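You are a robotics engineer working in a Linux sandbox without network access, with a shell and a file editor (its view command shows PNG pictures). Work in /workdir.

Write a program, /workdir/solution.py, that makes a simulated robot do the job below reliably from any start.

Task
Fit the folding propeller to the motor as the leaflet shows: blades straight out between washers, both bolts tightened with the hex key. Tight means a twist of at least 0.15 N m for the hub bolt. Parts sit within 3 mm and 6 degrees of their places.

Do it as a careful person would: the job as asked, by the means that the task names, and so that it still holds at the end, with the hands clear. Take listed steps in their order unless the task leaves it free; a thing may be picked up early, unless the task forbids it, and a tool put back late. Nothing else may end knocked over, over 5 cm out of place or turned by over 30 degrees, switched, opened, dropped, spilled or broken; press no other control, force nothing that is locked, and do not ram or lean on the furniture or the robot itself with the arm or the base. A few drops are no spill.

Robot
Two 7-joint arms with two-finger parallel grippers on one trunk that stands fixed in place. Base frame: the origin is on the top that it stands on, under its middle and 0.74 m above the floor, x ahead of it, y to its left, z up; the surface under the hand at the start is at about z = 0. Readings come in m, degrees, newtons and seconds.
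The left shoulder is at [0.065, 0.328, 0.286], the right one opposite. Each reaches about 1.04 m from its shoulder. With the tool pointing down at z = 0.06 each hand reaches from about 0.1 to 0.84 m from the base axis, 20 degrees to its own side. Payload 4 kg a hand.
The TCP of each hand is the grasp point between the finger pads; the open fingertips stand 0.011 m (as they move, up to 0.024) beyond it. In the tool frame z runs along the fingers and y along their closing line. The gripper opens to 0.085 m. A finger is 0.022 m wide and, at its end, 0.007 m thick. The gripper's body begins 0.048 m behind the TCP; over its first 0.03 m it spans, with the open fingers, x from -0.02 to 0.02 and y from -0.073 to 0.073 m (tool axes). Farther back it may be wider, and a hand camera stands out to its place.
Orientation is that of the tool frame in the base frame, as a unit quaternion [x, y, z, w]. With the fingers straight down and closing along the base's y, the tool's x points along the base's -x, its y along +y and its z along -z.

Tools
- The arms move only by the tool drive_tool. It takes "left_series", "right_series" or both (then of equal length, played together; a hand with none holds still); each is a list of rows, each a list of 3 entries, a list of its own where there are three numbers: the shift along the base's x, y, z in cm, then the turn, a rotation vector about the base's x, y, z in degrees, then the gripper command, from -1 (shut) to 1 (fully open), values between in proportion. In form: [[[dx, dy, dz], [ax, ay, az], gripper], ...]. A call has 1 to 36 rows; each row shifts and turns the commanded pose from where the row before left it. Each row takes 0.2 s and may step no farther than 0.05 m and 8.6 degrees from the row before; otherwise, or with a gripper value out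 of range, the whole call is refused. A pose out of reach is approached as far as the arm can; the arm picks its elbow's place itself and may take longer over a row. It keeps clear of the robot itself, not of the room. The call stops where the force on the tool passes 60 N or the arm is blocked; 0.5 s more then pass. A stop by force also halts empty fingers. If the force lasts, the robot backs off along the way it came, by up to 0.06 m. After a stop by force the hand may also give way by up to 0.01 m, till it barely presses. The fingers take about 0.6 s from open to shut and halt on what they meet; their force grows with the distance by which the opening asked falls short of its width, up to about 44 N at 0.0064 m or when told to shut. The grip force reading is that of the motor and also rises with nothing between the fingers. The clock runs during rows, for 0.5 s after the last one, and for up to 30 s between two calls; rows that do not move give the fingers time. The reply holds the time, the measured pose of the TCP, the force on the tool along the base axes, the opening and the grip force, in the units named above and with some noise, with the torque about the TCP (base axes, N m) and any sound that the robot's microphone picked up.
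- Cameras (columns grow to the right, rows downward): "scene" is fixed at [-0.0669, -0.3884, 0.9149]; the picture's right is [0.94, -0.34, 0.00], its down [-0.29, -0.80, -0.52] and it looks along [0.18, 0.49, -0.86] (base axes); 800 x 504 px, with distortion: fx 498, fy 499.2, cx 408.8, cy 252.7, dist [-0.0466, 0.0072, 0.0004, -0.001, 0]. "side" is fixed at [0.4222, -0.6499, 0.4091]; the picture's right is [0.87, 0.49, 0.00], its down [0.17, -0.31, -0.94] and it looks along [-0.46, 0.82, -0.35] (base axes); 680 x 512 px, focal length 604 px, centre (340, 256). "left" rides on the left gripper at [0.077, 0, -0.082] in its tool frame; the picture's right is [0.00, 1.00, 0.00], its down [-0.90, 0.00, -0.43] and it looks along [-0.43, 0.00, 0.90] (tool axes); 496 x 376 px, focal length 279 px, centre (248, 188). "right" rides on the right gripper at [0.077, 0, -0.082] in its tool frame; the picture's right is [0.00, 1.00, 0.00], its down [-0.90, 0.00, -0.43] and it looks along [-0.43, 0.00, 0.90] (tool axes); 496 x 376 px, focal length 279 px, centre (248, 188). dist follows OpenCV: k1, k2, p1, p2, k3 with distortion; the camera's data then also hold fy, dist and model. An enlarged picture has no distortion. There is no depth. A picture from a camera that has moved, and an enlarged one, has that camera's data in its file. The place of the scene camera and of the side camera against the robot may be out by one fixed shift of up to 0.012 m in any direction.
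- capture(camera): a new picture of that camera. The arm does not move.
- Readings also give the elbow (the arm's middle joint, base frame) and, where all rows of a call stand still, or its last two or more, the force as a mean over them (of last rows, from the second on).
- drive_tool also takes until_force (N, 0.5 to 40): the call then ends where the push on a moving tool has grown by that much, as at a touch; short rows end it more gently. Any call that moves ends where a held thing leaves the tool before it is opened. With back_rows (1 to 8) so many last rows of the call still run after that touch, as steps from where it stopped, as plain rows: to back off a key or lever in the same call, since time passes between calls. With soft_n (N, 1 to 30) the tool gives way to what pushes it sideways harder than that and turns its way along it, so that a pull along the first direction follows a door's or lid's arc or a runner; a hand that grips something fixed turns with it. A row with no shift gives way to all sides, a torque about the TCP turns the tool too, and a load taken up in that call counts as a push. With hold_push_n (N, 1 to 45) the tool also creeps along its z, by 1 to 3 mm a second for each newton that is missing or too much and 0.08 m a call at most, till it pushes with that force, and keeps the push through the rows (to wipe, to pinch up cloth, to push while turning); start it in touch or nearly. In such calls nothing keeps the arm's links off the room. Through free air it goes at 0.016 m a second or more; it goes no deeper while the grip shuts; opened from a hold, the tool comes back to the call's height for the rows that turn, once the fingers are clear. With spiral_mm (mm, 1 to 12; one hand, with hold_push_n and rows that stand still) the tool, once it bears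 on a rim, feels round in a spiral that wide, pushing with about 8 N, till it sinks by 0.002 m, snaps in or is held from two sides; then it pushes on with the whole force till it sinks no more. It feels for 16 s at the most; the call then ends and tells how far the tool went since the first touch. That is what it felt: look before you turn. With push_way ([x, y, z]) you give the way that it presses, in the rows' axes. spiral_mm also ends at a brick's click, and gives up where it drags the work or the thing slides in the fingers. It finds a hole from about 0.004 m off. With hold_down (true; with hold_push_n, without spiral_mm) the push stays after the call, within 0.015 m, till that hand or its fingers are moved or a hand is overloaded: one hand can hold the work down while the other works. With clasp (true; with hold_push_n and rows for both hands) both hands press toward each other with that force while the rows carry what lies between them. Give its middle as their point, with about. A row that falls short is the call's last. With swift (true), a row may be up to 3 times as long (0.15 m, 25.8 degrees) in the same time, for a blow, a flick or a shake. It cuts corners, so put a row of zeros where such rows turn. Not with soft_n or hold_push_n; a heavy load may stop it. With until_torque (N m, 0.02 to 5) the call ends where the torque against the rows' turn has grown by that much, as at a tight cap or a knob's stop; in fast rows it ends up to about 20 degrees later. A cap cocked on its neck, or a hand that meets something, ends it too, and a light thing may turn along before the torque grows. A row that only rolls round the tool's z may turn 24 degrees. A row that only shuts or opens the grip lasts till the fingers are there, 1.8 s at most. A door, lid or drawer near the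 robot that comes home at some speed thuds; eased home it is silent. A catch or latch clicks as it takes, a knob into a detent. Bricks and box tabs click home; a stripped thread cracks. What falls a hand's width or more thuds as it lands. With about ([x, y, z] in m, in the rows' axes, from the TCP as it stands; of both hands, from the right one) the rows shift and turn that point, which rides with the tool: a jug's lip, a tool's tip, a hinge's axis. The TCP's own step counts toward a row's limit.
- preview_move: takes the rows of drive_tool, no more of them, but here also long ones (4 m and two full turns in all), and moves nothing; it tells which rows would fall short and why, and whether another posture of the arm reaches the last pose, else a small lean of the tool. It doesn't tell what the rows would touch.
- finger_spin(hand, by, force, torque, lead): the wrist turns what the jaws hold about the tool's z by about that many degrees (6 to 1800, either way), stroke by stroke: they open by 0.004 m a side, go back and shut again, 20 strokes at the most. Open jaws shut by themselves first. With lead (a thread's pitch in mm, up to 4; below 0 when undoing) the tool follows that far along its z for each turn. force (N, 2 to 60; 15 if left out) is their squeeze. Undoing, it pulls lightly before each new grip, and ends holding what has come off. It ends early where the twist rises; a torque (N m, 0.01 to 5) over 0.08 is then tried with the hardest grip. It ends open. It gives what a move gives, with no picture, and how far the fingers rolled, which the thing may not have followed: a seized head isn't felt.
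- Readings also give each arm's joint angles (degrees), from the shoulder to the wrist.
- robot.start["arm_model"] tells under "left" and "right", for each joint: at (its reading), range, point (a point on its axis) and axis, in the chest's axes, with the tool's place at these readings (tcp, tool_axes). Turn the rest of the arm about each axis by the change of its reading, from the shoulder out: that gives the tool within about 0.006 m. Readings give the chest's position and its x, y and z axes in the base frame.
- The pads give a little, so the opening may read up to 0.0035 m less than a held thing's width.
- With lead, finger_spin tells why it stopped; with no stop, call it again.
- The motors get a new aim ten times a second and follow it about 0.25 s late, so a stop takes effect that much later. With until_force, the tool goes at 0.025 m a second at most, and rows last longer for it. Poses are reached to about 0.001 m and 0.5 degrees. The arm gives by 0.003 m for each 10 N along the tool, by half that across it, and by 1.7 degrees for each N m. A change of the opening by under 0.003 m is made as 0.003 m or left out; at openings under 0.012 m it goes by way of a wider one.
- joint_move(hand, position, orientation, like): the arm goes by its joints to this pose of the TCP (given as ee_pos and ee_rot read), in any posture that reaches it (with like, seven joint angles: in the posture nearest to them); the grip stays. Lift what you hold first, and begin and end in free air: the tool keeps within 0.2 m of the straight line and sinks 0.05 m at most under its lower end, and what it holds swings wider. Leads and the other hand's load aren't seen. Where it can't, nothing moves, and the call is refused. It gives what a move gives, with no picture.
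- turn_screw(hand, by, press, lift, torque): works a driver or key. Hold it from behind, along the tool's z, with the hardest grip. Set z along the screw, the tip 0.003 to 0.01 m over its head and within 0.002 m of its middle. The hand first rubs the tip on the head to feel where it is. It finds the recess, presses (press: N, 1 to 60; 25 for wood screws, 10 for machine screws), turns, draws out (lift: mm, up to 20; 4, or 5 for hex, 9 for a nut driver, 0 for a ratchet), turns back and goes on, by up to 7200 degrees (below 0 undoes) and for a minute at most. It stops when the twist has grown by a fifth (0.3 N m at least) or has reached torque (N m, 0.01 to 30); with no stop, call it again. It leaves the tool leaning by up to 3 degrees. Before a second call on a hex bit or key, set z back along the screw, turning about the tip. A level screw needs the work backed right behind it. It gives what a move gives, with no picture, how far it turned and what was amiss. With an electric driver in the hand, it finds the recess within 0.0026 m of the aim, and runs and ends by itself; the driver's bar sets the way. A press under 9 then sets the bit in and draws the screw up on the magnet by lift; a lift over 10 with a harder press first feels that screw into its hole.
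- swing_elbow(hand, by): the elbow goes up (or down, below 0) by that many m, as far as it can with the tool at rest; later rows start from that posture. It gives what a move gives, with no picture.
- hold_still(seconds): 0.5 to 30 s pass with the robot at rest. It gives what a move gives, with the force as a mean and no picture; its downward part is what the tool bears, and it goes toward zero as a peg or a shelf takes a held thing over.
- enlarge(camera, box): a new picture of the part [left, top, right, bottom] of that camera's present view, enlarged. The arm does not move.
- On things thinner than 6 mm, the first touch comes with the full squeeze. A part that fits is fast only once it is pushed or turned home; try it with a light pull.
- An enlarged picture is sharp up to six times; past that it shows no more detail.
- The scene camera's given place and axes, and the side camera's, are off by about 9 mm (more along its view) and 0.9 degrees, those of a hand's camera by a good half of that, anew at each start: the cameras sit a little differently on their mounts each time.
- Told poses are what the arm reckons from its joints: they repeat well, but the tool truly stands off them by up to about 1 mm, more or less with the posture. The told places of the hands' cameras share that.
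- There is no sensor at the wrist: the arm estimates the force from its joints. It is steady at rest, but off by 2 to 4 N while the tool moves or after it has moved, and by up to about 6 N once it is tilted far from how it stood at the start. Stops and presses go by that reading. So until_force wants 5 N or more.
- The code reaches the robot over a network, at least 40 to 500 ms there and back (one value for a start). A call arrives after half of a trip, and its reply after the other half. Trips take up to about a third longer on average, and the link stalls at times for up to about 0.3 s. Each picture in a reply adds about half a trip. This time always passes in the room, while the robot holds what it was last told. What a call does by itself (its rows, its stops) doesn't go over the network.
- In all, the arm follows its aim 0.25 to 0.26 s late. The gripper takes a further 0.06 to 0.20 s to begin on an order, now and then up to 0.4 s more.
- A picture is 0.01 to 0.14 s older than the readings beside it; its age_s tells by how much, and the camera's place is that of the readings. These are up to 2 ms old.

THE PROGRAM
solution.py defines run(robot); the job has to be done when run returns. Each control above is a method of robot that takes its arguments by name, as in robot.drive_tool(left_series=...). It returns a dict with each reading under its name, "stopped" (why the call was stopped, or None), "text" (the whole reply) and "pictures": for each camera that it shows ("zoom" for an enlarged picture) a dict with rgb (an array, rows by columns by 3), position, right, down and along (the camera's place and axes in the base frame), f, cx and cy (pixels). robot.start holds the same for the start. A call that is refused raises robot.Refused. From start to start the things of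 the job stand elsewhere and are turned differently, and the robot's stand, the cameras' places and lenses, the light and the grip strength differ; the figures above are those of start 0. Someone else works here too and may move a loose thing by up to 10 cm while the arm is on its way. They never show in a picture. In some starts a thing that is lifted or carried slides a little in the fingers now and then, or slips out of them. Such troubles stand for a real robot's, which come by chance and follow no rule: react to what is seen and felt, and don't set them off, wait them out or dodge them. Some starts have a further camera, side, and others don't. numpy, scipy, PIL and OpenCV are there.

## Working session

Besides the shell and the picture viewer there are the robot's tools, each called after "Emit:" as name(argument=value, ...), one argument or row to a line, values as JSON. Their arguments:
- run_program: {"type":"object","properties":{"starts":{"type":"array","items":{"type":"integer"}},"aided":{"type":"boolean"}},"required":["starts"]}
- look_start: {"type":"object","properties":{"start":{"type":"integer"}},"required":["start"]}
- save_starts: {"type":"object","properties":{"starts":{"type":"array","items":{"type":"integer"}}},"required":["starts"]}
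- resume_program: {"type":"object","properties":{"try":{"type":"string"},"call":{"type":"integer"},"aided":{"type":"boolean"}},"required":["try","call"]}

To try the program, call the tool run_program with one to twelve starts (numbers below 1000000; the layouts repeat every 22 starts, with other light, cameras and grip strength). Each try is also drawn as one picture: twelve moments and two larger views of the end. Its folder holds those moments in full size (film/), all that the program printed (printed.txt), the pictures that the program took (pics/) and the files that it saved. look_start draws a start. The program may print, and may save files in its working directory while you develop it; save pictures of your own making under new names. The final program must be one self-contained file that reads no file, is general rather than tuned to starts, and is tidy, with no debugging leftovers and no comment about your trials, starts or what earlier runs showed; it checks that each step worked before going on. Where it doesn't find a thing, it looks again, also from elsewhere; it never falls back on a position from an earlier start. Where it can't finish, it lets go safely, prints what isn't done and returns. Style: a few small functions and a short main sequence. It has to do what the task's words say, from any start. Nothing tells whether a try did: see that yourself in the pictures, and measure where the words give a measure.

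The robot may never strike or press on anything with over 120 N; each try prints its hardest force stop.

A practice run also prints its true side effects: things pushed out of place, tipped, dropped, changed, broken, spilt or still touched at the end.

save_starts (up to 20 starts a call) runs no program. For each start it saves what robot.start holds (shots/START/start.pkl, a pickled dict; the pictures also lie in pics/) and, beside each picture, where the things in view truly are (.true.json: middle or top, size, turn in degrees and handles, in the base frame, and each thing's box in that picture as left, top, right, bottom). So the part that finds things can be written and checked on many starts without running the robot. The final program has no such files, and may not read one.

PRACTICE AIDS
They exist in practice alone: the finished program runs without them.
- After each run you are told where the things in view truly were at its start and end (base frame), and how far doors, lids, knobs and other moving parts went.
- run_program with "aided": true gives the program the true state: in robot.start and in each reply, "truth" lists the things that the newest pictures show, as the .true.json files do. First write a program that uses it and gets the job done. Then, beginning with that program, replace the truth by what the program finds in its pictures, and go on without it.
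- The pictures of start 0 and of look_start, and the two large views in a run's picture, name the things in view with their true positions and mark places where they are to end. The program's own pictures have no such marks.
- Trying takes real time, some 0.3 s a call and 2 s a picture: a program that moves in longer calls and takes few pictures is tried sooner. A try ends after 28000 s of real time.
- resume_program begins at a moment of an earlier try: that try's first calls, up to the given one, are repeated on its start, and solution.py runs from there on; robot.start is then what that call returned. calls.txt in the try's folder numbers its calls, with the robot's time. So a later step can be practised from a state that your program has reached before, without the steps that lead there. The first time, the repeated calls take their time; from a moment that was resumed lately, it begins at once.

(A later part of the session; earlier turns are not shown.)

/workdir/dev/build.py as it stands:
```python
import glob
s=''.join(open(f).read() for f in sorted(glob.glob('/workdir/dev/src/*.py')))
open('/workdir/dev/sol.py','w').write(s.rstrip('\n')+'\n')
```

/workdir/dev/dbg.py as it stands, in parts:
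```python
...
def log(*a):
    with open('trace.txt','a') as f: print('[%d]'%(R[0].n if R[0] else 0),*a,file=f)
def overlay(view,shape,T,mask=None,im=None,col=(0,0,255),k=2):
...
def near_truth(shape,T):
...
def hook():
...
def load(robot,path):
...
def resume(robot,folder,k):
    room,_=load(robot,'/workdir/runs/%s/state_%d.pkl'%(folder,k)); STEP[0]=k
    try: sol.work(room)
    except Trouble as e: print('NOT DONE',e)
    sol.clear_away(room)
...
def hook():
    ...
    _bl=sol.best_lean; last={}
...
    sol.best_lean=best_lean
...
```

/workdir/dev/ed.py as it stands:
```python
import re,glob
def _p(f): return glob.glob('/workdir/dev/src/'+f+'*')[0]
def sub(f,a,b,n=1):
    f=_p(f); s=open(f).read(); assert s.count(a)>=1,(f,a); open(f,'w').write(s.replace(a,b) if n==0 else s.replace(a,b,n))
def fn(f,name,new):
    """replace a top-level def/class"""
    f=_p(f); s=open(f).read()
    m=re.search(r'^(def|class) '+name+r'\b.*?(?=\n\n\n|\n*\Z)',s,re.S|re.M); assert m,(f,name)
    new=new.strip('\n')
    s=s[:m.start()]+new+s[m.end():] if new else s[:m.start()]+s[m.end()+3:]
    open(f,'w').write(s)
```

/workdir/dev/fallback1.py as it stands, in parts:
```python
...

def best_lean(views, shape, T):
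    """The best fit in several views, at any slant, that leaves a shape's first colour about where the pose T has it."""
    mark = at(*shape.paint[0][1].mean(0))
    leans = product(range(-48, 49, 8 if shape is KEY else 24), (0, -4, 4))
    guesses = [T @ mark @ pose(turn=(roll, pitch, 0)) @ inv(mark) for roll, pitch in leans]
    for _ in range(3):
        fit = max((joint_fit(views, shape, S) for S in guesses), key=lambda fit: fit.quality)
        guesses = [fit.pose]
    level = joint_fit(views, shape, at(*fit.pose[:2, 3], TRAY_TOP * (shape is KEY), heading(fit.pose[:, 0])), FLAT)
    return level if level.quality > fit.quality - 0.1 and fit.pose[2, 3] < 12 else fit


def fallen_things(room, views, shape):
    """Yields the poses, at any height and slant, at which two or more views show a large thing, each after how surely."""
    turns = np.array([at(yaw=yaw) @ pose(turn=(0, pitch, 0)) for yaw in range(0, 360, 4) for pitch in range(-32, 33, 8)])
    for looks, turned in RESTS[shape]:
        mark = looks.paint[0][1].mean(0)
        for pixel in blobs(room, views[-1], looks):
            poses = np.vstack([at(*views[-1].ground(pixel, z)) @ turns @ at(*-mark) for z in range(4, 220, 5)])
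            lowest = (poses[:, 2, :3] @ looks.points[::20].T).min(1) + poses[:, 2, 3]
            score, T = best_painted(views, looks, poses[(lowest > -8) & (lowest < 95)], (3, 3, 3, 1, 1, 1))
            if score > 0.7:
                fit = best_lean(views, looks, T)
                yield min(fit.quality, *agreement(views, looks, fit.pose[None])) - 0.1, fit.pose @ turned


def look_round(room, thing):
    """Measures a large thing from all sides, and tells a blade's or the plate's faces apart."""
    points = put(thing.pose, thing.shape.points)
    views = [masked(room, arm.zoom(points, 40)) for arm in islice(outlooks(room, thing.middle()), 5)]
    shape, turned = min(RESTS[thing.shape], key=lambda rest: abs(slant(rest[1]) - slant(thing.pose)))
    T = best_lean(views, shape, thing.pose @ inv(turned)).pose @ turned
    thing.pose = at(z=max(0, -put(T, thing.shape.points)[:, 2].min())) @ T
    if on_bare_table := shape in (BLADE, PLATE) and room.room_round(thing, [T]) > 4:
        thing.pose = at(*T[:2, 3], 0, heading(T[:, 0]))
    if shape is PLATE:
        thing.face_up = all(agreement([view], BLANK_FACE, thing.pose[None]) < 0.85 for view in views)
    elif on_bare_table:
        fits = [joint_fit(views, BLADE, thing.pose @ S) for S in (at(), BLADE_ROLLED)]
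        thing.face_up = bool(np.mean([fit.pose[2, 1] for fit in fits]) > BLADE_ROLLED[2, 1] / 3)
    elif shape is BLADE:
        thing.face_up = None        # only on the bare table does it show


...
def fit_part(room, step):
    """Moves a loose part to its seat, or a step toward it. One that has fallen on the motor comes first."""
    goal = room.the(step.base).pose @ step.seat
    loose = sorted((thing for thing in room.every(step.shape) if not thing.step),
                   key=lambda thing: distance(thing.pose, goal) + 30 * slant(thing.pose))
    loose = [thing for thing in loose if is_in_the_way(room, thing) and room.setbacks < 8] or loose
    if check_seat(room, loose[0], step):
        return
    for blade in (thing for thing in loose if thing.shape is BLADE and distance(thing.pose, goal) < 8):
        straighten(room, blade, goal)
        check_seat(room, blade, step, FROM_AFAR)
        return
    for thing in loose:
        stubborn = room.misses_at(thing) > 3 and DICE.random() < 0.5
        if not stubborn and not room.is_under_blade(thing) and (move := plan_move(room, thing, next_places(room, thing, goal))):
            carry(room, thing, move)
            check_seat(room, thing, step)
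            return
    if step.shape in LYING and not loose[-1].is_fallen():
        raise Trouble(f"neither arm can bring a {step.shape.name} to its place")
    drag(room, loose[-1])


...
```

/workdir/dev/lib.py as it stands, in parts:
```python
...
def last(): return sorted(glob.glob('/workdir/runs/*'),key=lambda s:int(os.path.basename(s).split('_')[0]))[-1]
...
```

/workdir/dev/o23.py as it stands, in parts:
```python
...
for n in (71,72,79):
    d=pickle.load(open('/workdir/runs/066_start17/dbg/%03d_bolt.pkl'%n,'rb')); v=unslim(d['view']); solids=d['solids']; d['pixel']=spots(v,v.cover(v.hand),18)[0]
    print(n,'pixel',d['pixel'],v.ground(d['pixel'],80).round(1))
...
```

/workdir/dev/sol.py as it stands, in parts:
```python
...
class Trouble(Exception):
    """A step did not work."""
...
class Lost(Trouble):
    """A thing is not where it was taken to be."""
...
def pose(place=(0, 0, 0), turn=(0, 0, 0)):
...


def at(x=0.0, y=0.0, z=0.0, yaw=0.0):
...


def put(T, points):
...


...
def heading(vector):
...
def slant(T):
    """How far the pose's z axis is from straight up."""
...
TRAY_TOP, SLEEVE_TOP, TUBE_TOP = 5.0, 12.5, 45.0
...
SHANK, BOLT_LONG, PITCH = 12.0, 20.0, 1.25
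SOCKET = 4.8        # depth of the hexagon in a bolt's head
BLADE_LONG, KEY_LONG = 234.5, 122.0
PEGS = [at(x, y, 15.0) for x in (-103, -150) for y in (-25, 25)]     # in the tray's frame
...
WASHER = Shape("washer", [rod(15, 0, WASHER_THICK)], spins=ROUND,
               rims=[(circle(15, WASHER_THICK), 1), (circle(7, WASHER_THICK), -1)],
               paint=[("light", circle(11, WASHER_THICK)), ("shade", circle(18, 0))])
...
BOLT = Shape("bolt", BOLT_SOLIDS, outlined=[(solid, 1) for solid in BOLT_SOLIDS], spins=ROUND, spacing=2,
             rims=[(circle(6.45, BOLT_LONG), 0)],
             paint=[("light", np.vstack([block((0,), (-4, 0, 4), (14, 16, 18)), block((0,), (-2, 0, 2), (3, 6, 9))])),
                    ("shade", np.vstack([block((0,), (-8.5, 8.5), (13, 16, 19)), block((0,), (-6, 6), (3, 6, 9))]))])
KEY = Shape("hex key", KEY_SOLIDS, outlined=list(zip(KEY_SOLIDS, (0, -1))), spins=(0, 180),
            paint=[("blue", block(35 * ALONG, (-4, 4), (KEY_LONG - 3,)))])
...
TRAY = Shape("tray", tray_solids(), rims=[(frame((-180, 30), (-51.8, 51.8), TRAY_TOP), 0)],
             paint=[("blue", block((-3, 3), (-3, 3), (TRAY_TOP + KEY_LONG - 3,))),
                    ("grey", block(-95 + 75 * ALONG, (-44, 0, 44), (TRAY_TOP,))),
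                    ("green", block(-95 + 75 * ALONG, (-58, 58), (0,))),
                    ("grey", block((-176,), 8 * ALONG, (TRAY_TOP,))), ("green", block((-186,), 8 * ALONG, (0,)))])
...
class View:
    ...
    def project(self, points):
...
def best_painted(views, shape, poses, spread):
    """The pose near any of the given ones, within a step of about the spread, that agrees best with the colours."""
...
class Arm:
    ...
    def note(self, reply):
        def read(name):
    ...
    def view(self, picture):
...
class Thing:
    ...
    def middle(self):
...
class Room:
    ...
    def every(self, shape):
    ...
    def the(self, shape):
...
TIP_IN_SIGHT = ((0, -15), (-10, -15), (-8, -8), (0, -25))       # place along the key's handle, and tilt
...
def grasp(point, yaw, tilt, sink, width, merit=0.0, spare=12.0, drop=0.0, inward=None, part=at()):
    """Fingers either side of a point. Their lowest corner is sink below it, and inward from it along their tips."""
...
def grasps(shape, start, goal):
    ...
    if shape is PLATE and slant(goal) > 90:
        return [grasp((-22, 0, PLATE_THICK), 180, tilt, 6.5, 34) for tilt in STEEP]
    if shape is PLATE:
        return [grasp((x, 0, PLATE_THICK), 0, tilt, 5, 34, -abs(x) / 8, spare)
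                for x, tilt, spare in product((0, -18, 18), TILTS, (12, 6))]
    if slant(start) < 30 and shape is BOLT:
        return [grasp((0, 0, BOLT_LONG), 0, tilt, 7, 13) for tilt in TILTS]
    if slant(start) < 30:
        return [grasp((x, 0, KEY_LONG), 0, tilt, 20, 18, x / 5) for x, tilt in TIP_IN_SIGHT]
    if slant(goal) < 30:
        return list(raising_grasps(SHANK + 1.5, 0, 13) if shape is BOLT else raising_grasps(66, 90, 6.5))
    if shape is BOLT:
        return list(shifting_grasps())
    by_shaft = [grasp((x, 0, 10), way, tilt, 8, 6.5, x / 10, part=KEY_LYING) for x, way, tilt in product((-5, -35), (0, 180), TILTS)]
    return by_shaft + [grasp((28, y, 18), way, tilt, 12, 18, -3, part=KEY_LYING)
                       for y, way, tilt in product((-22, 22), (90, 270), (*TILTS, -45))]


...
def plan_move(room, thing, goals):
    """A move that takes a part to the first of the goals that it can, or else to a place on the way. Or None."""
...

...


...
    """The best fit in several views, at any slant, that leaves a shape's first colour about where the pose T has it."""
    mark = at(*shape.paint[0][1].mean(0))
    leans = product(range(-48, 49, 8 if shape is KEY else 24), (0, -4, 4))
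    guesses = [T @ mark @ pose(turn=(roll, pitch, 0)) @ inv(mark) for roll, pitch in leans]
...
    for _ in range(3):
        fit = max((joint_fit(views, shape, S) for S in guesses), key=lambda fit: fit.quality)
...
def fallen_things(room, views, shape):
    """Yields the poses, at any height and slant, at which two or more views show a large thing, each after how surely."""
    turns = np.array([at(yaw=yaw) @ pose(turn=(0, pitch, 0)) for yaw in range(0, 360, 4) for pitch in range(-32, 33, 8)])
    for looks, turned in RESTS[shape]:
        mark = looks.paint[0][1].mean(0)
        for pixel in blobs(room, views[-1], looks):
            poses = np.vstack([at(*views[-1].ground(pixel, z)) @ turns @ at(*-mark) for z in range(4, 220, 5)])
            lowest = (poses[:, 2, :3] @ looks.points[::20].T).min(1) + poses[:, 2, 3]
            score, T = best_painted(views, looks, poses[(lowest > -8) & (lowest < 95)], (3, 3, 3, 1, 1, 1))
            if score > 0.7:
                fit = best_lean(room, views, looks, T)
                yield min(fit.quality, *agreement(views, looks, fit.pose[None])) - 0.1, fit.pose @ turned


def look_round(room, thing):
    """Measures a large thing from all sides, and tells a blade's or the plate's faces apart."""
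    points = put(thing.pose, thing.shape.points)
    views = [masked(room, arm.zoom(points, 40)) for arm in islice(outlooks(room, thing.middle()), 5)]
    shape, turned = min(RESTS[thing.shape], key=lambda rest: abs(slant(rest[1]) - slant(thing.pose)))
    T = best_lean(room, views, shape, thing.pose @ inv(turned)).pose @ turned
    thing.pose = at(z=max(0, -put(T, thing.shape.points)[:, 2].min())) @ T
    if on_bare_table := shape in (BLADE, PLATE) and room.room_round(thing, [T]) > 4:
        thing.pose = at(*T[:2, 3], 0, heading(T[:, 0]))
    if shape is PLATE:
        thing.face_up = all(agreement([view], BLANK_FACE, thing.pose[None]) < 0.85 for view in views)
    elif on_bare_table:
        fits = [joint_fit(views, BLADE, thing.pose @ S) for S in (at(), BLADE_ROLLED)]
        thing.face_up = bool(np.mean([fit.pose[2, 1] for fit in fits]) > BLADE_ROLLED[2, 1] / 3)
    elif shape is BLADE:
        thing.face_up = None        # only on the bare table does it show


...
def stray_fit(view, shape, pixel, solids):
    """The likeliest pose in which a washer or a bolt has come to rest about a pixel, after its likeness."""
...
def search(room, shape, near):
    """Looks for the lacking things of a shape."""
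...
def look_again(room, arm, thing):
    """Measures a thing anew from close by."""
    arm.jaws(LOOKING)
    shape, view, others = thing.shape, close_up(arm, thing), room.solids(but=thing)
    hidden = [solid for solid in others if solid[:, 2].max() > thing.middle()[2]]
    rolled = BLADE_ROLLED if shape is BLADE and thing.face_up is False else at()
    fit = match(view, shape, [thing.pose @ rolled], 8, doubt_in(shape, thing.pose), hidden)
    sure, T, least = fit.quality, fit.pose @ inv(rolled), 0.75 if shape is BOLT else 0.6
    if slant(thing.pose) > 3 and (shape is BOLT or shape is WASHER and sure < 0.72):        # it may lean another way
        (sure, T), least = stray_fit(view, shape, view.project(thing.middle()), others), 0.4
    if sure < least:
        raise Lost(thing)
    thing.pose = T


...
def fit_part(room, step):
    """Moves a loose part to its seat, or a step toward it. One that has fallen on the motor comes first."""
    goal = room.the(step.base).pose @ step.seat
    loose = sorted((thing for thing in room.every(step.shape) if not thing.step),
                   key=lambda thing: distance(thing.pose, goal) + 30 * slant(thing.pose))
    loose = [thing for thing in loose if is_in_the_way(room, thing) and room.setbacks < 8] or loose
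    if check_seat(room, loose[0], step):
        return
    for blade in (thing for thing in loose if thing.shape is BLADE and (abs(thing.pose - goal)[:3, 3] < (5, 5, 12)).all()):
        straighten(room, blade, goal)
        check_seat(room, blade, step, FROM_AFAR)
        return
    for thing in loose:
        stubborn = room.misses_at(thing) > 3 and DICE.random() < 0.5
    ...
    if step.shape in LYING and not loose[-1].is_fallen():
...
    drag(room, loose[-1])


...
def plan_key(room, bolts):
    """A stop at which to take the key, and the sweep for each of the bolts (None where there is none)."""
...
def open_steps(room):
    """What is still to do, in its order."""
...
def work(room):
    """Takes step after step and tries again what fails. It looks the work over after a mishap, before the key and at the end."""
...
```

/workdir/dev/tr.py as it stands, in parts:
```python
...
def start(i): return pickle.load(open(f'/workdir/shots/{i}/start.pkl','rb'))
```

```bash
cd /workdir/dev; cat > e_tmp.py <<'E'
from ed import *
sub('g_','''def best_lean(views, shape, T):
    """The best fit in several views, at any slant, that leaves a shape's first colour about where the pose T has it."""
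    mark = at(*shape.paint[0][1].mean(0))
    leans = product(range(-48, 49, 8 if shape is KEY else 24), (0, -4, 4))
    guesses = [T @ mark @ pose(turn=(roll, pitch, 0)) @ inv(mark) for roll, pitch in leans]
''','''def in_sockets(room, views):
    """Yields poses in which the key, standing or leaning in the head of a bolt on the motor, would look as in the views."""
    turns = np.array([pose(turn=(*lean, 0)) @ at(yaw=yaw) for lean in product(range(-21, 22, 3), repeat=2) for yaw in range(0, 180, 6)])
    for bolt, sunk in product(room.every(BOLT), (SOCKET, SOCKET + 5)):
        if bolt.step:
            score, T = best_painted(views, KEY, at(*bolt.pose[:3, 3]) @ at(z=BOLT_LONG - sunk) @ turns, (0, 0, 0, 1, 1, 2))
            yield from (T @ pose(turn=(roll, 0, 0)) for roll in (0, -1.5, 1.5) if score > 0.8)


def best_lean(room, views, shape, T):
    """The best fit in several views, at any slant, that leaves a shape's first colour about where the pose T has it."""
    mark = at(*shape.paint[0][1].mean(0))
    leans = product(range(-48, 49, 8 if shape is KEY else 24), (0, -4, 4))
    guesses = [T @ mark @ pose(turn=(roll, pitch, 0)) @ inv(mark) for roll, pitch in leans]
    guesses += in_sockets(room, views) if shape is KEY else []
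''')
sub('g_','best_lean(views, looks, T)','best_lean(room, views, looks, T)')
sub('g_','best_lean(views, shape, thing.pose','best_lean(room, views, shape, thing.pose')
sub('i_','''SOCKET = 4.8        # depth of the hexagon in a bolt's head
''','')
sub('b_','''BLADE_LONG, KEY_LONG''','''SOCKET = 4.8        # depth of the hexagon in a bolt's head
BLADE_LONG, KEY_LONG''')
sub('h_','''        raise Trouble(f"neither arm can bring a {step.shape.name} to its place")
''','''        raise Lost(loose[-1])       # no hand can take it as it seems to stand
''')
s=open('dbg.py').read()
s=s.replace("def best_lean(views,shape,T): last['v']=views; last['T']=T; last['s']=shape; return _bl(views,shape,T)","def best_lean(room,views,shape,T): last['v']=views; last['T']=T; last['s']=shape; return _bl(room,views,shape,T)")
open('dbg.py','w').write(s)
E
python3 e_tmp.py; python3 build.py; cat > o42.py <<'E'
import sys,glob,time,os; os.environ['OMP_NUM_THREADS']='1'; sys.path.insert(0,'/workdir/dev')
import sol,dbg,pickle
from sol import *
class R: pass
for d in sys.argv[1:]:
  room=None
  for f in sorted(glob.glob('/workdir/runs/%s/dbg/*_fallen.pkl'%d)+glob.glob('/workdir/runs/%s/dbg/*_round.pkl'%d)):
    r=R(); dbg.R[0]=r; t=time.time()
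    if 'fallen' in f:
        room,views,shape,r.truth=pickle.load(open(f,'rb'))
        if shape is not KEY: continue
        for q,T in fallen_things(room,views,shape): print(d,os.path.basename(f),len(views),'q%.2f'%q,T[:3,3].round(),'sl %.0f'%slant(T),dbg.near_truth(KEY,T),'%.0fs'%(time.time()-t),flush=True)
    else:
        views,shape,T0,r.truth,_,_=pickle.load(open(f,'rb'))
        if shape is not KEY: continue
        fit=best_lean(room,views,shape,T0); T=fit.pose
        print(d,os.path.basename(f),'ROUND q%.2f'%fit.quality,T[:3,3].round(),'sl %.0f'%slant(T),dbg.near_truth(KEY,T),'%.0fs'%(time.time()-t),flush=True)
E
(timeout 200 python3 o42.py 081_start20 081_start157 > /tmp/a.txt 2>&1 &) ; timeout 200 python3 o42.py 081_start156; cat /tmp/a.txt
```

```text
081_start156 087_fallen.pkl 2 q0.72 [156. 223.  84.] sl 9 TRUE-seen [-0.4  0.  -0.5] yaw -0.0 tilt 9.0 1s
081_start156 088_fallen.pkl 3 q0.73 [156. 222.  84.] sl 9 TRUE-seen [-0.2 -0.  -0.3] yaw -0.2 tilt 9.0 2s
081_start156 089_fallen.pkl 3 q0.69 [156. 222.  83.] sl 10 TRUE-seen [-0.2  0.2  0.8] yaw -0.4 tilt 9.0 2s
081_start156 090_fallen.pkl 3 q0.68 [156. 223.  84.] sl 10 TRUE-seen [-0.1  0.1 -0.2] yaw -0.9 tilt 9.0 2s
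081_start156 092_round.pkl ROUND q0.69 [156. 223.  85.] sl 9 TRUE-seen [ 0.1 -0.2 -1.1] yaw -0.2 tilt 9.0 2s
081_start156 097_fallen.pkl 2 q0.37 [155. 275.  90.] sl 21 TRUE-seen [  9.2 -40.9  -2.7] yaw -0.2 tilt 9.0 1s
081_start156 099_fallen.pkl 3 q0.74 [155. 222.  82.] sl 9 TRUE-seen [0.2 0.2 1.4] yaw -0.1 tilt 9.0 1s
081_start156 100_fallen.pkl 3 q0.59 [157. 223.  83.] sl 10 TRUE-seen [-0.6  0.7  0.9] yaw -1.4 tilt 9.0 2s
081_start156 102_fallen.pkl 3 q0.62 [156. 224.  83.] sl 9 TRUE-seen [-0.6 -0.1  0.6] yaw -0.5 tilt 9.0 1s
081_start156 102_fallen.pkl 3 q0.27 [170. 301.  91.] sl 51 TRUE-seen [ -1.4 -37.6  14. ] yaw -49.8 tilt 9.0 2s
081_start156 106_fallen.pkl 3 q0.90 [151. 221.  81.] sl 8 TRUE-seen [3.6 1.3 2.6] yaw -0.2 tilt 9.0 1s
081_start156 108_fallen.pkl 3 q0.82 [139. 215.  83.] sl 4 TRUE-seen [ 8.   3.6 -0.2] yaw -0.0 tilt 9.0 1s
081_start156 109_round.pkl ROUND q0.79 [156. 224.  85.] sl 9 TRUE-seen [ 0.2 -0.8 -1.1] yaw -0.0 tilt 9.0 2s
081_start156 125_fallen.pkl 2 q0.71 [157. 224.  92.] sl 9 TRUE-seen [-2.4  0.1 -9.1] yaw 0.4 tilt 10.0 1s
081_start156 126_fallen.pkl 3 q0.57 [154. 223.  81.] sl 10 TRUE-seen [0.3 0.2 1.9] yaw 0.7 tilt 10.0 2s
081_start156 127_fallen.pkl 3 q0.81 [154. 223.  83.] sl 10 TRUE-seen [ 0.9 -0.3 -0.3] yaw 0.5 tilt 10.0 2s
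081_start156 127_fallen.pkl 3 q0.82 [154. 223.  83.] sl 10 TRUE-seen [ 0.9 -0.3 -0.3] yaw 0.5 tilt 10.0 3s
081_start156 128_fallen.pkl 3 q0.82 [155. 223.  83.] sl 9 TRUE-seen [ 0.8 -0.4 -0.6] yaw 0.4 tilt 10.0 2s
081_start156 129_round.pkl ROUND q0.81 [155. 222.  83.] sl 10 TRUE-seen [0.7 0.2 0.1] yaw 0.2 tilt 10.0 2s
081_start156 140_fallen.pkl 2 q0.71 [153. 222.  82.] sl 1 TRUE-seen [ 0.1  1.  -0.7] yaw -0.5 tilt 2.0 1s
081_start156 142_round.pkl ROUND q0.79 [155. 223.  80.] sl 2 TRUE-seen [-0.1  0.5  0.8] yaw 0.1 tilt 2.0 2s
081_start20 058_fallen.pkl 2 q0.85 [ 135. -280.   86.] sl 5 TRUE-seen [ 4.7  1.5 -1.4] yaw -0.4 tilt 0.0 1s
081_start20 059_fallen.pkl 3 q0.64 [ 143. -279.   84.] sl 1 TRUE-seen [0.9 0.8 0. ] yaw -0.1 tilt 0.0 2s
081_start20 060_round.pkl ROUND q0.72 [ 145. -278.   84.] sl 0 TRUE-seen [-0.1  0.4  0.2] yaw -0.1 tilt 0.0 2s
081_start20 072_fallen.pkl 2 q0.78 [ 145. -277.   87.] sl 4 TRUE-seen [ 0.7  0.  -3.9] yaw 0.2 tilt 4.0 1s
081_start20 073_round.pkl ROUND q0.69 [ 145. -277.   83.] sl 4 TRUE-seen [ 0.2 -0.2 -0.3] yaw 0.3 tilt 4.0 2s
081_start20 078_fallen.pkl 2 q0.62 [ 144. -277.   85.] sl 9 TRUE-seen [ 7.3  1.  -1.4] yaw 0.8 tilt 4.0 1s
081_start20 079_round.pkl ROUND q0.76 [ 146. -277.   84.] sl 4 TRUE-seen [-0.4  0.1 -0.5] yaw -0.7 tilt 4.0 2s
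081_start20 084_fallen.pkl 2 q0.78 [ 145. -277.   84.] sl 10 TRUE-seen [ 0.5  0.4 -0.8] yaw -0.3 tilt 10.0 1s
081_start20 085_fallen.pkl 3 q0.77 [ 144. -276.   83.] sl 10 TRUE-seen [ 0.7  0.3 -0.4] yaw -0.4 tilt 10.0 2s
081_start20 086_round.pkl ROUND q0.66 [ 145. -275.   83.] sl 10 TRUE-seen [0.3 0.1 0.1] yaw -0.1 tilt 10.0 2s
081_start157 089_fallen.pkl 2 q0.88 [ 155. -222.   83.] sl 1 TRUE-seen [-0.7 -0.6 -0.3] yaw -0.2 tilt 0.0 1s
081_start157 090_round.pkl ROUND q0.71 [ 158. -222.   83.] sl 1 TRUE-seen [-1.7 -0.6 -0. ] yaw -0.1 tilt 0.0 2s
081_start157 101_fallen.pkl 2 q0.86 [ 155. -222.   82.] sl 1 TRUE-seen [-0.7 -0.1 -0.4] yaw -0.2 tilt 0.0 1s
081_start157 102_fallen.pkl 3 q0.74 [ 157. -223.   83.] sl 0 TRUE-seen [-1.6 -0.1 -0.8] yaw -0.1 tilt 0.0 2s
081_start157 103_fallen.pkl 3 q0.71 [ 157. -222.   82.] sl 1 TRUE-seen [-1.5 -0.3 -0.2] yaw 0.0 tilt 0.0 2s
081_start157 104_fallen.pkl 3 q0.61 [ 157. -222.   83.] sl 1 TRUE-seen [-1.3 -0.5 -0.7] yaw -0.2 tilt 0.0 2s
081_start157 106_round.pkl ROUND q0.74 [ 156. -223.   82.] sl 0 TRUE-seen [-1.2 -0.1  0.1] yaw -0.3 tilt 0.0 2s
081_start157 114_fallen.pkl 2 q0.79 [ 205. -598.    5.] sl 0 TRUE-seen [ 0.3 -1.1  0. ] yaw 0.0 tilt 1.0 1s
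081_start157 114_fallen.pkl 2 q0.21 [ 362. -715.   77.] sl 48 TRUE-seen [-202.9  112.7  -51.1] yaw -34.6 tilt 1.0 2s
081_start157 114_fallen.pkl 2 q0.37 [ 611. -694.   13.] sl 85 TRUE-seen [-352.7  125.2   48.1] yaw -24.2 tilt 1.0 2s
081_start157 115_round.pkl ROUND q0.79 [ 210. -600.    5.] sl 3 TRUE-seen [-2.4 -0.1 -0.2] yaw -0.1 tilt 1.0 2s
081_start157 130_fallen.pkl 2 q0.82 [ 156. -223.   80.] sl 0 TRUE-seen [-0.8 -0.2  0.2] yaw 0.4 tilt 0.0 1s
```

```bash
cd /workdir; cat > dev/o43.py <<'E'
import glob,re,pickle,sys; sys.path.insert(0,'/workdir/dev')
import sol,dbg
from sol import *
rows=[]
for f in sorted(glob.glob('/workdir/runs/0[678]*/trace.txt')):
    L=open(f).read().split('\n')
    for a,b in zip(L,L[1:]):
        m=re.search(r'#(\d+) look_again bolt q([\d.]+) n(\d+).*TRUE-seen \[(.*)\].*tilt ([\d.]+)',a); s=re.search(r'stray bolt ([\d.]+) f\d+ \[.*?\] slant (\d+).*TRUE-seen \[(.*)\]',b)
        if m and s:
            try: d=pickle.load(open(f.replace('trace.txt','dbg/%03d_bolt.pkl'%int(m[1])),'rb'))
            except Exception: continue
            p=slant(d['fit'][0]); t=float(m[5]); st=float(s[2])
            if abs(p-st)>7: rows.append((float(m[2]),float(s[1]),round(p),st,t,'match' if abs(p-t)<abs(st-t) else 'stray',norm(np.array(m[4].split(),float)).round(1),norm(np.array(s[3].split(),float)).round(1),f.split('/')[-2]))
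for r in sorted(rows): print(*r)
E
python3 dev/o43.py; cat > dev/o44.py <<'E'
import sys,glob,time,os; os.environ['OMP_NUM_THREADS']='1'; sys.path.insert(0,'/workdir/dev')
import sol,dbg,pickle
from sol import *
rng=np.random.default_rng(0)
for d in sys.argv[1:]:
    for k in range(40):
        room,_=pickle.load(open('/workdir/runs/%s/state_%d.pkl'%(d,k),'rb'))
        if open_steps(room)[0].work is key_round or open_steps(room)[0].number==10: break
    room.__dict__.setdefault('finds',[]); room.setbacks=0; room.misses=[]
    key=room.the(KEY); key.step=None; goal=room.the(TRAY).pose@room.key_seat; out=[]
    _,sweeps=None,None
    key.pose=goal; stop,sweeps=plan_key(room,room.every(BOLT))
    for b,sw in zip(room.every(BOLT),sweeps):
      for n in range(8 if sw else 0):
        a=rng.uniform(0,360); lean=rng.uniform(4,13)
        key.pose=at(*b.pose[:3,3])@at(z=15)@pose(turn=put(at(yaw=a),(lean,0,0)))@at(yaw=heading(sw.pose[:,0])-rng.uniform(0,sw.angle))
        m=plan_move(room,key,[goal]); out.append(m.first.arm.side[0] if m else 'X')
      out.append('|')
    print(d,''.join(out),flush=True)
E
timeout 250 python3 dev/o44.py 081_start20 081_start21 081_start156 081_start157 077_start110 077_start118
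```

```text
0.25 0.97 90 74.0 74.0 stray 1.9 0.7 079_start136
0.28 0.81 75 180.0 0.0 match 5.6 3.2 079_start136
0.32 0.7 90 75.0 74.0 stray 6.3 2.4 077_start113
0.5 0.88 74 90.0 89.0 stray 0.7 1.1 081_start21
0.5 0.98 74 90.0 90.0 stray 1.6 0.8 081_start21
0.54 0.75 75 90.0 90.0 stray 2.5 1.4 077_start118
0.54 0.98 75 90.0 89.0 stray 1.9 0.9 079_start139
0.56 0.68 75 90.0 89.0 stray 0.9 0.9 079_start139
0.6 0.92 74 90.0 90.0 stray 1.4 1.5 077_start123
0.64 0.92 90 102.0 101.0 stray 1.9 0.5 079_start139
0.67 0.76 90 74.0 89.0 match 1.4 0.6 077_start123
0.67 0.77 74 90.0 89.0 stray 1.3 1.6 077_start123
0.67 0.86 75 90.0 89.0 stray 0.7 0.6 081_start21
0.73 0.56 90 74.0 90.0 match 1.5 1.4 077_start123
0.74 0.71 90 74.0 89.0 match 0.9 0.5 081_start21
0.77 0.84 90 75.0 89.0 match 0.9 0.8 079_start139
0.8 0.97 90 75.0 74.0 stray 0.8 0.8 079_start136
0.83 0.86 90 75.0 89.0 match 0.9 0.7 081_start21
081_start20 lllXllll|llllllll|
081_start21 rlllllll|llllllXX|
081_start156 rrrrrrrr|rrrrrrrl|
081_start157 rrrrrrrr|rrXrrrrr|
077_start110 rrrrrrrr|rXrrrrrr|
077_start118 llllrlll|llllllrl|
```

```bash
cd /workdir/dev; cat > e_tmp.py <<'E'
from ed import *
sub('h_','''        (sure, T), least = stray_fit(view, shape, view.project(thing.middle()), others), 0.4
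''','''        stray, least = stray_fit(view, shape, view.project(thing.middle()), others), 0.4
        sure, T = stray if sure < 0.72 or stray[0] > sure + 0.1 else (sure, T)
''')
sub('f_','''        return [grasp((x, 0, KEY_LONG), 0, tilt, 20, 18, x / 5) for x, tilt in TIP_IN_SIGHT]
''','''        blind = [grasp((0, 0, KEY_LONG), 0, tilt, 20, 18, -12) for tilt in (0, 15, 30) if start[2, 3] > TUBE_TOP]
        return [grasp((x, 0, KEY_LONG), 0, tilt, 20, 18, x / 5) for x, tilt in TIP_IN_SIGHT] + blind
''')
E
python3 e_tmp.py; python3 build.py; (timeout 400 python3 o44.py 081_start20 081_start21 081_start157 077_start110 > /tmp/a.txt 2>&1 &); cd ..; grep -n "STEP" runs/081_start156/trace.txt | head -9; sed -n 486,492p runs/080_start156/calls.txt
cat > solution.py <<'E'
import sys,os; os.environ['OMP_NUM_THREADS']='1'; sys.path.insert(0,'/workdir/dev')
import sol,dbg,time,pickle; dbg.hook()
from sol import *
def run(robot):
    for k in range(30):
        room,_=dbg.load(robot,'/workdir/runs/081_start156/state_%d.pkl'%k)
        if open_steps(room)[0].number==6: break
    for arm in room.arms: arm.note(robot.start); arm.aim=arm.tool; arm.grip=0.123; arm.part=None
    w=[t for t in room.every(WASHER) if not t.step][0]; w.pose=at(126,13,0); room.misses=[]
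    _os=sol.open_steps
    sol.open_steps=lambda room:[s for s in _os(room) if s.number<=6]
    dbg.CAP[0]=room.arms[0].robot.n+260
    work(room)
E
```

```text
24:[43] STEP 0 fit a washer 1 t 90 cpu 16
35:[71] STEP 1 fit a washer 2 t 155 cpu 18
45:[101] STEP 2 fit a blade 3 t 218 cpu 19
56:[131] STEP 3 fit a blade 4 t 280 cpu 25
73:[163] STEP 4 fit a blade 4 t 357 cpu 31
83:[186] STEP 5 fit a washer 5 t 412 cpu 36
93:[215] STEP 6 fit a washer 6 t 471 cpu 37
98:[227] STEP 7 fit a washer 6 t 496 cpu 40
108:[248] STEP 8 fit a clamp plate 7 t 536 cpu 41
486 1126.1 s drive_tool
487 1127.4 s drive_tool
488 1127.7 s enlarge
489 1132.5 s drive_tool
490 1136.2 s joint_move
491 1136.5 s capture
492 1137.0 s enlarge
```

Emit:
resume_program(
  try="080_start156",
  call=491,
  aided=true,
)

```text
start 156: the program crashed; ended at 1748 s after 260 calls; force stops 0; side effects: none; picture: runs/082_start156/film.png
truly, at the start (base frame, m): propeller blade middle [0.226, 0.511, 0.007], turned -34.0 degrees; nylon washer middle [0.055, -0.075, 0.016], turned -90.0 degrees; nylon washer middle [0.122, -0.071, 0.012], turned -87.0 degrees; propeller blade middle [0.135, 0.707, 0.007], turned 24.0 degrees; nylon washer middle [0.055, -0.125, 0.016], turned -90.0 degrees; nylon washer middle [0.102, -0.125, 0.016], turned -90.0 degrees; clamp plate middle [0.032, 0.178, 0.004], turned 147.0 degrees; hub bolt middle [0.168, -0.077, 0.012], turned 68.0 degrees; hub bolt middle [0.145, -0.125, 0.015], turned -90.0 degrees; leaflet middle [0.39, 0.186, 0.133], turned -94.0 degrees; t-handle hex key middle [0.205, -0.1, 0.066], turned -90.0 degrees; tape measure middle [0.52, -0.27, 0.033], turned -107.0 degrees
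truly, at the end (base frame, m): propeller blade middle [0.154, 0.387, 0.061], turned 90.0 degrees; nylon washer middle [0.155, 0.277, 0.053], turned -60.0 degrees; nylon washer middle [0.154, 0.277, 0.066], turned 1.0 degrees; propeller blade middle [0.152, 0.113, 0.061], turned -91.0 degrees; nylon washer middle [0.155, 0.223, 0.053], turned 132.0 degrees; nylon washer middle [0.276, 0.207, 0.001], turned -159.0 degrees; clamp plate middle [0.032, 0.178, 0.004], turned 147.0 degrees; hub bolt middle [0.169, -0.077, 0.011], turned -20.0 degrees; hub bolt middle [0.145, -0.125, 0.015], turned -90.0 degrees; leaflet middle [0.39, 0.186, 0.133], turned -94.0 degrees; t-handle hex key middle [0.206, -0.1, 0.066], turned -92.0 degrees
Trying again: dev cap.
Traceback (most recent call last):
  File "solution.py", line 13, in run
    work(room)
    ~~~~^^^^^^
  File "/workdir/dev/sol.py", line 2088, in work
    inspect(room)
    ~~~~~~~^^^^^^
  File "/workdir/dev/dbg.py", line 47, in g
    try: r=f(*a,**k)
           ~^^^^^^^^
  File "/workdir/dev/sol.py", line 2061, in inspect
    look_down_on(room, part)
    ~~~~~~~~~~~~^^^^^^^^^^^^
  File "/workdir/dev/sol.py", line 1408, in look_down_on
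    for arm in islice(outlooks(room, thing.middle()), 4):
               ~~~~~~^^^^^^^^^^^^^^^^^^^^^^^^^^^^^^^^^^^
  File "/workdir/dev/sol.py", line 1281, in outlooks
    arm.jaws(OPEN)
    ~~~~~~~~^^^^^^
  File "/workdir/dev/sol.py", line 714, in jaws
    self.call("drive_tool", **{f"{self.side}_series": rows})
    ~~~~~~~~~^^^^^^^^^^^^^^^^^^^^^^^^^^^^^^^^^^^^^^^^^^^^^^^
  File "/workdir/dev/sol.py", line 667, in call
    reply = getattr(self.robot, control)(**arguments)
  File "/workdir/dev/dbg.py", line 101, in g
    if s.n>CAP[0]: raise SystemError('dev cap')
                   ^^^^^^^^^^^^^^^^^^^^^^^^^^^^
SystemError: dev cap
```

```bash
cd /workdir; cat /tmp/a.txt; grep -v "look_down_on\|inspect" runs/082_start156/trace.txt | cut -c1-160
```

```text
081_start20 lllXllll|llllllll|
081_start21 rlllllll|llllllXX|
081_start157 rrrrrrrr|rrrrrrrr|
077_start110 rrrrrrrr|rrrrrXrr|
[215] STEP 0 fit a washer 6 t 0 cpu 1
[215]  drag washer left [126.  13.   1.] [-10. -23.   0.] tilt 46
[228]    feel True short 11.1 F [-1.  0.  2.] 
[232] !! in fit_part : a washer is lost
[232] search washer [116. -10.   0.]
[239]    #1 small_things washer q0.13 n98 [-1.2 -4.2  0.  -0.  -0.   0.1] 
[239]    #2 small_things washer q0.18 n98 [ 4.1 -1.1 -0.   0.   0.  -0.1] 
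[239]    #3 small_things washer q0.13 n98 [-1.7 -4.   0.  -0.   0.   0.2] 
[239]    #4 small_things washer q0.17 n98 [-1.4  1.5  0.  -0.   0.   0. ] 
[239]    #5 stray washer 1.19 f490 [116.  -8.  -0.] slant 0 head 129 
[240]    #6 stray washer 1.19 f1397 [116.  -8.  -0.] slant 0 head 124 
[240] found [116.  -8.   1.] slant 0 
[246] STEP 1 fit a washer 6 t 1221 cpu 14
[246]  drag washer right [116.  -8.   1.] [-10. -23.   0.] tilt 20
[257]    feel True short 9.1 F [-1.  1.  1.] 
[261] !! in fit_part : a washer is lost
[261] search washer [106. -31.   0.]
[265]    #10 small_things washer q0.12 n99 [-4.5 -3.   0.  -0.   0.  -0.1] 
[265]    #11 small_things washer q0.14 n98 [ 2.5 -4.9 -0.   0.   0.   0. ] 
[265]    #12 small_things washer q0.08 n99 [-2.1 -4.4 -0.   0.   0.  -0.3] 
[265]    #13 small_things washer q0.12 n98 [-4.1 -3.7  0.  -0.   0.   0. ] 
[265]    #14 stray washer 1.19 f492 [107. -32.   0.] slant 0 head -171 
[266]    #15 stray washer 1.10 f1397 [107. -32.   0.] slant 0 head 131 
[266] found [107. -32.   1.] slant 0 
[273] STEP 2 fit a washer 6 t 1285 cpu 25
[273]  pick washer l m-8.5 t35 yaw-60 at [107. -32.   0.] w 30 37
[284]    #19 look_again washer q0.98 n187 [-1.4  0.9  0.   0.   0.  -0. ] 
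[287]    feel True short 4.9 F [-1. -2.  2.] 
[290] STOPPED drive_tool stopped in row 2 (left hand): the held thing left the tool; the commanded pose is now the measured one
[290] !! in pick : a washer is lost
[290] search washer [106. -29.   0.]
[294]    #20 small_things washer q0.11 n98 [ 1.6 -3.2  0.   0.  -0.  -0. ] TRUE-seen [  5.2 103.  -15.2] yaw -13.9 tilt 180.0
[294]    #21 small_things washer q0.15 n98 [ 2.6 -3.  -0.   0.  -0.   0. ] TRUE-seen [  4.1  52.8 -15.2] yaw -13.9 tilt 180.0
[294]    #22 small_things washer q0.14 n98 [-1.2  1.5  0.  -0.   0.   0. ] TRUE-seen [ 55.   98.2 -15.2] yaw -13.9 tilt 180.0
[294]    #23 small_things washer q0.15 n98 [ 3.2 -3.3 -0.   0.   0.  -0. ] TRUE-seen [ 50.5  53.  -15.2] yaw -13.8 tilt 180.0
[294]    #24 stray washer 1.19 f490 [110. -26.  -0.] slant 0 head 36 TRUE-seen [ 0.4 -0.4 -0.2] yaw -14.0 tilt 180.0
[295]    #25 stray washer 1.19 f1410 [110. -26.  -0.] slant 0 head 75 TRUE-seen [ 0.4 -0.4 -0.2] yaw -14.0 tilt 180.0
[295] found [109. -26.   1.] slant 0 TRUE-seen [ 0.4 -0.4 -0.2] yaw -14.0 tilt 180.0
[307]    #30 swung q0.89 n837 [-1.1 -0.3  0.2  0.3 -0.3  3.8] TRUE-seen [ 0.3 -0.6  1.6] yaw 0.3 tilt 1.0
[309] STEP 3 fit a blade 4 t 1354 cpu 33
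[309]  swing left askew 3.7 tilt 25
[327]  straightened [-0.9  2.3 -0.1  0.   0.   0.6]
[327] STEP 4 fit a washer 6 t 1409 cpu 35
[327]  drag washer right [109. -26.   1.] [ 0. 25.  0.] tilt 20
[339]    feel True short 9.3 F [0. 1. 1.] 
[343] !! in fit_part : a washer is lost
[343] search washer [109.  -1.   0.]
[347]    #33 small_things washer q0.13 n99 [ 0.3  0.3  0.  -0.  -0.  -0.2] TRUE-seen [  3.5 123.5 -15.2] yaw -12.7 tilt 180.0
[347]    #34 small_things washer q0.13 n99 [ 3.6 -3.5  0.   0.  -0.  -0.1] TRUE-seen [  0.1  77.3 -15.2] yaw -12.8 tilt 180.0
[347]    #35 small_things washer q0.13 n87 [ 2.6 -3.4 -0.   0.   0.   0.1] TRUE-seen [ 48.2 127.1 -15.2] yaw -13.0 tilt 180.0
[347]    #36 small_things washer q0.06 n99 [-0.5  0.6  0.  -0.   0.  -0. ] TRUE-seen [ 51.2  73.1 -15.2] yaw -12.9 tilt 180.0
[347]    #37 stray washer 1.17 f492 [108.  -3.   0.] slant 0 head 67 TRUE-seen [-0.6  0.7 -0.3] yaw -13.0 tilt 180.0
[348]    #38 stray washer 1.08 f1396 [108.  -3.   0.] slant 0 head 53 TRUE-seen [-0.6  0.7 -0.3] yaw -13.0 tilt 180.0
[348] found [107.  -3.   1.] slant 0 TRUE-seen [-0.6  0.7 -0.3] yaw -13.0 tilt 180.0
[354] STEP 5 fit a washer 6 t 1473 cpu 47
[354]  pick washer r m-5.8 t25 yaw30 at [108.  -3.   0.] w 30 37
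[359]    #42 look_again washer q0.83 n188 [ 0.1  0.1  0.2  0.  -0.   0. ] TRUE-seen [-0.7  0.6 -0.5] yaw -13.0 tilt 180.0
[362]    feel True short 4.5 F [-0. -1.  1.] 
[365]    gap 30.0
[365]  set r m-5.0 t25 yaw-105 at [156. 223.  67.]
[370]    #43 line_up posts q0.93 n56 [0.2 0.3 0.  0.  0.  0. ] 
[371]    #44 check_hold washer q0.68 n168 [ 0.7  0.1  0.  -3.1  0.7 -0. ] TRUE-seen [-0.5 -0.  -0.2] yaw -42.2 tilt 180.0
[372] STOPPED drive_tool stopped in row 1 (right hand): the held thing left the tool; the commanded pose is now the measured one
[376]    #45 look_again washer q0.18 n161 [ 1.   4.2 -0.   0.   0.  -0. ] TRUE-seen [ -1.5  -3.8 -12.7] yaw 57.0 tilt 0.0
[376] !! in set_down : a washer is lost
[376] search washer [156. 223.   0.]
[381]    #46 stray washer 0.84 f490 [149. 243.  59.] slant 31 head 111 TRUE-seen [-1.6  0.8  1.3] yaw -42.7 tilt 144.0
[382]    #47 stray washer 0.86 f1126 [149. 243.  60.] slant 31 head 106 TRUE-seen [-1.4  0.8  0.1] yaw -5.3 tilt 144.0
[382] found [148. 243.  61.] slant 31 TRUE-seen [-1.4  0.8  0.1] yaw -5.3 tilt 144.0
[388] STEP 6 fit a washer 6 t 1538 cpu 53
[388]  drag washer right [148. 243.  61.] [60.  0.  0.] tilt 30
[394]    feel False short 1.2 F [ 2. -1.  2.] 
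[398] !! in fit_part : a washer is lost
[398] search washer [208. 243.   0.]
[403]    #51 stray washer 0.88 f492 [180. 244.  50.] slant 21 head 1 TRUE-seen [-1.8  0.1 -1.4] yaw 69.1 tilt 158.0
[404]    #52 stray washer 0.86 f1171 [180. 244.  49.] slant 22 head 0 TRUE-seen [-1.6  0.1 -0.4] yaw -76.9 tilt 158.0
[404] found [180. 244.  50.] slant 22 TRUE-seen [-1.6  0.1 -0.4] yaw -76.9 tilt 158.0
[416] STEP 7 fit a washer 6 t 1612 cpu 67
[416]  drag washer right [180. 244.  50.] [ 55. -23.   0.] tilt 10
[422]    feel False short 1.9 F [-0. -2.  4.] 
[426] !! in fit_part : a washer is lost
[426] search washer [236. 221.   0.]
[431]    #57 stray washer 1.07 f478 [229. 228.   6.] slant 16 head -54 TRUE-seen [-1.   0.4 -6. ] yaw 77.5 tilt 180.0
[432]    #58 stray washer 0.96 f1342 [229. 227.   0.] slant 0 head -112 TRUE-seen [-1.1  0.5 -0.3] yaw 17.0 tilt 180.0
[432] found [229. 227.   1.] slant 0 TRUE-seen [-1.1  0.5 -0.3] yaw 17.0 tilt 180.0
[438] STEP 8 fit a washer 6 t 1680 cpu 82
[438]  pick washer r m-5.6 t-0 yaw-15 at [229. 227.   0.] w 30 37
[441]    #62 look_again washer q0.86 n187 [-0.2  0.2  0.1  0.  -0.   0. ] TRUE-seen [-0.9  0.3 -0.4] yaw 17.0 tilt 180.0
[444]    feel True short 4.3 F [ 0. -2.  1.] 
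[447] STOPPED drive_tool stopped in row 6 (right hand): the held thing left the tool; the commanded pose is now the measured one
[447] !! in pick : a washer is lost
[450] search washer [228. 228.   0.]
[454]    #63 stray washer 1.13 f490 [267. 212.   0.] slant 0 head 158 TRUE-seen [-1.2  0.8 -0.3] yaw 0.0 tilt 0.0
[455]    #64 stray washer 1.03 f1410 [267. 212.   0.] slant 0 head 152 TRUE-seen [-1.   0.7 -0.3] yaw -0.0 tilt 0.0
[455] found [267. 212.   1.] slant 0 TRUE-seen [-1.   0.7 -0.3] yaw -0.0 tilt 0.0
[461] STEP 9 fit a washer 6 t 1722 cpu 86
[461]  pick washer r m-7.5 t-0 yaw-15 at [267. 212.   0.] w 30 37
[464]    #68 look_again washer q0.81 n186 [-0.2  0.3  0.1  0.  -0.  -0. ] TRUE-seen [-0.8  0.4 -0.4] yaw 0.0 tilt 0.0
[467]    feel True short 4.3 F [-0. -1. -1.] 
[470]    gap 28.8
[470]  set r m-5.4 t0 yaw30 at [156. 223.  67.]
[471]    aside 20
[472] STOPPED drive_tool stopped in row 5 (right hand): the held thing left the tool; the commanded pose is now the measured one
[476] STEP 10 fit a washer 6 t 1748 cpu 87
```

```bash
cd /workdir; cat > dev/o45.py <<'E'
import glob,re,collections
tot=collections.Counter(); per=collections.defaultdict(list)
for f in sorted(glob.glob('/workdir/runs/0[5678]*/trace.txt')):
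    L=open(f).read().split('\n'); d=f.split('/')[-2]
    for i,l in enumerate(L):
        m=re.search(r'pick (\w+ ?\w*?) [lr] m\S+ t(\S+) .*at \[(.*)\] w (\S+) (\S+)',l)
        if not m: continue
        out='ok'; gap=None
        for k in L[i+1:]:
            if 'STEP' in k: break
            if g:=re.search(r'gap ([\d.]+)$',k): gap=gap or g[1]
            if 'DROP' in k: out='forced'; break
            if 'left the tool' in k: out='SLIP'; break
            if '!! in pick' in k: out='nopick'; break
        kind=m[1]+(' table t'+m[2].replace('-0','0') if m[1]=='washer' and m[5]=='37' else '')
        if out in('ok','SLIP'): tot[kind,out]+=1; per[d].append(('T' if 'table' in kind else m[1][0])+('!' if out=='SLIP' else ''))
for k in sorted({k for k,_ in tot}): print(k,tot[k,'ok'],tot[k,'SLIP'])
for d,v in per.items():
    if any('!' in x or 'T' in x for x in v): print(d,' '.join(v))
E
python3 dev/o45.py
```

```text
blade 202 15
bolt 247 17
clamp plate 92 6
hex key 170 22
washer 273 35
washer table t-15 1 0
washer table t0 2 4
washer table t23 0 1
washer table t24 1 0
washer table t25 25 23
washer table t35 4 2
washer table t45 2 3
052_start0 w w! w b
053_start0 w!
054_start0 w!
056_start1 w w b! b b w w c b b b b b b h! h h h h h
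056_start3 w w b b w! T! w T! T c b b! b! b b! h! h h
056_start7 w! w w b b w! T T c b b!
056_start9 w! w b b w w c b b h
059_start1 w w b! b b b w w c b! b b! b b! b b b b b h
059_start10 w w! T! T b b w w c b b h h
059_start12 w! w w b b w! w! T T c b b b b h! h h h
059_start7 w w b! b b w w! T c b b! b b b h
059_start8 w! T w b! b b w w c c! c c c! c b b! b b b h! h h
060_start13 w! w
060_start16 w w b b w w c! c c b b h
060_start17 w w b b! b
060_start18 w w b b w w c b b! h
065_start13 w! T! T!
065_start17 w w b b w w!
066_start13 w w b b w w c b! b b b b b b h h h
066_start17 w w b b! b w w c b b b b! b b b
066_start5 w w b b w w c b b b b h h! h h!
066_start6 w! T! T w b b w w c b b h h h
069_start25 w T b b T! T T c b b b b b b b h h
069_start27 T! T! w T! T b b b b w! T! w T c b b b b h h
069_start35 w T b b T T c b b b b b b
069_start38 T! T w b b b
071_start46 w w b b w w! T c b b b b h
071_start47 w w b b w! T! T! T! T w c b b b h h h h h h h
071_start5 w w b b w w c b b b b h! h! h! h h! h h! h h
071_start57 w w b b w w! T c b b b b b b h
074_start32 w w b b b! b b b w w c b b h h h! h h! h h h
074_start36 w! T w b b! b w w c b b h h h h h
074_start45 w w! T b b w w c b b b b b b! b b! b b h h h h
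074_start71 w w b! b b! b
075_start62 w w b b w w c! c! c c b b h h
075_start68 w! w w b b w w c b b b b h
075_start93 w w b b w w c b b! b b h
076_start100 w! w w b b w w c b b b b h h! h h h h
076_start103 w w! T b b w w c b b h h h! h
076_start89 w w! T b! b b b w w c b b b b b b h h
076_start94 w w b b b! b w w c b b h! h h
076_start95 w w! T! T b b w w!
076_start97 w! w w! T! T b b w T! T! w c! c b b h h h
076_start99 w w b b w! T w c b b b h h h
077_start113 w w b b w w c b b b b h h h h! h! h
077_start115 w w! w b b w w c b b b! b b h h h
077_start123 w w b b w w! T! T! T c b b b b b b h
077_start127 w w b! b b! b w w c b b h h h h
077_start129 w w! T! T! w b b w T! T T c b b h h h! h h h h! h h h h h h h h
079_start136 w T! T b b T! T w c c c b b b b b h h
079_start139 w w b b w T! T! T! w c b b b b h h
079_start141 w T b b
079_start148 w T b b b w
081_start156 w w b b! b w w c b b b b h h h h h h h
081_start157 w w b b w w c b b! b b h h h! h h h! h
082_start156 T! T! T! T!
```

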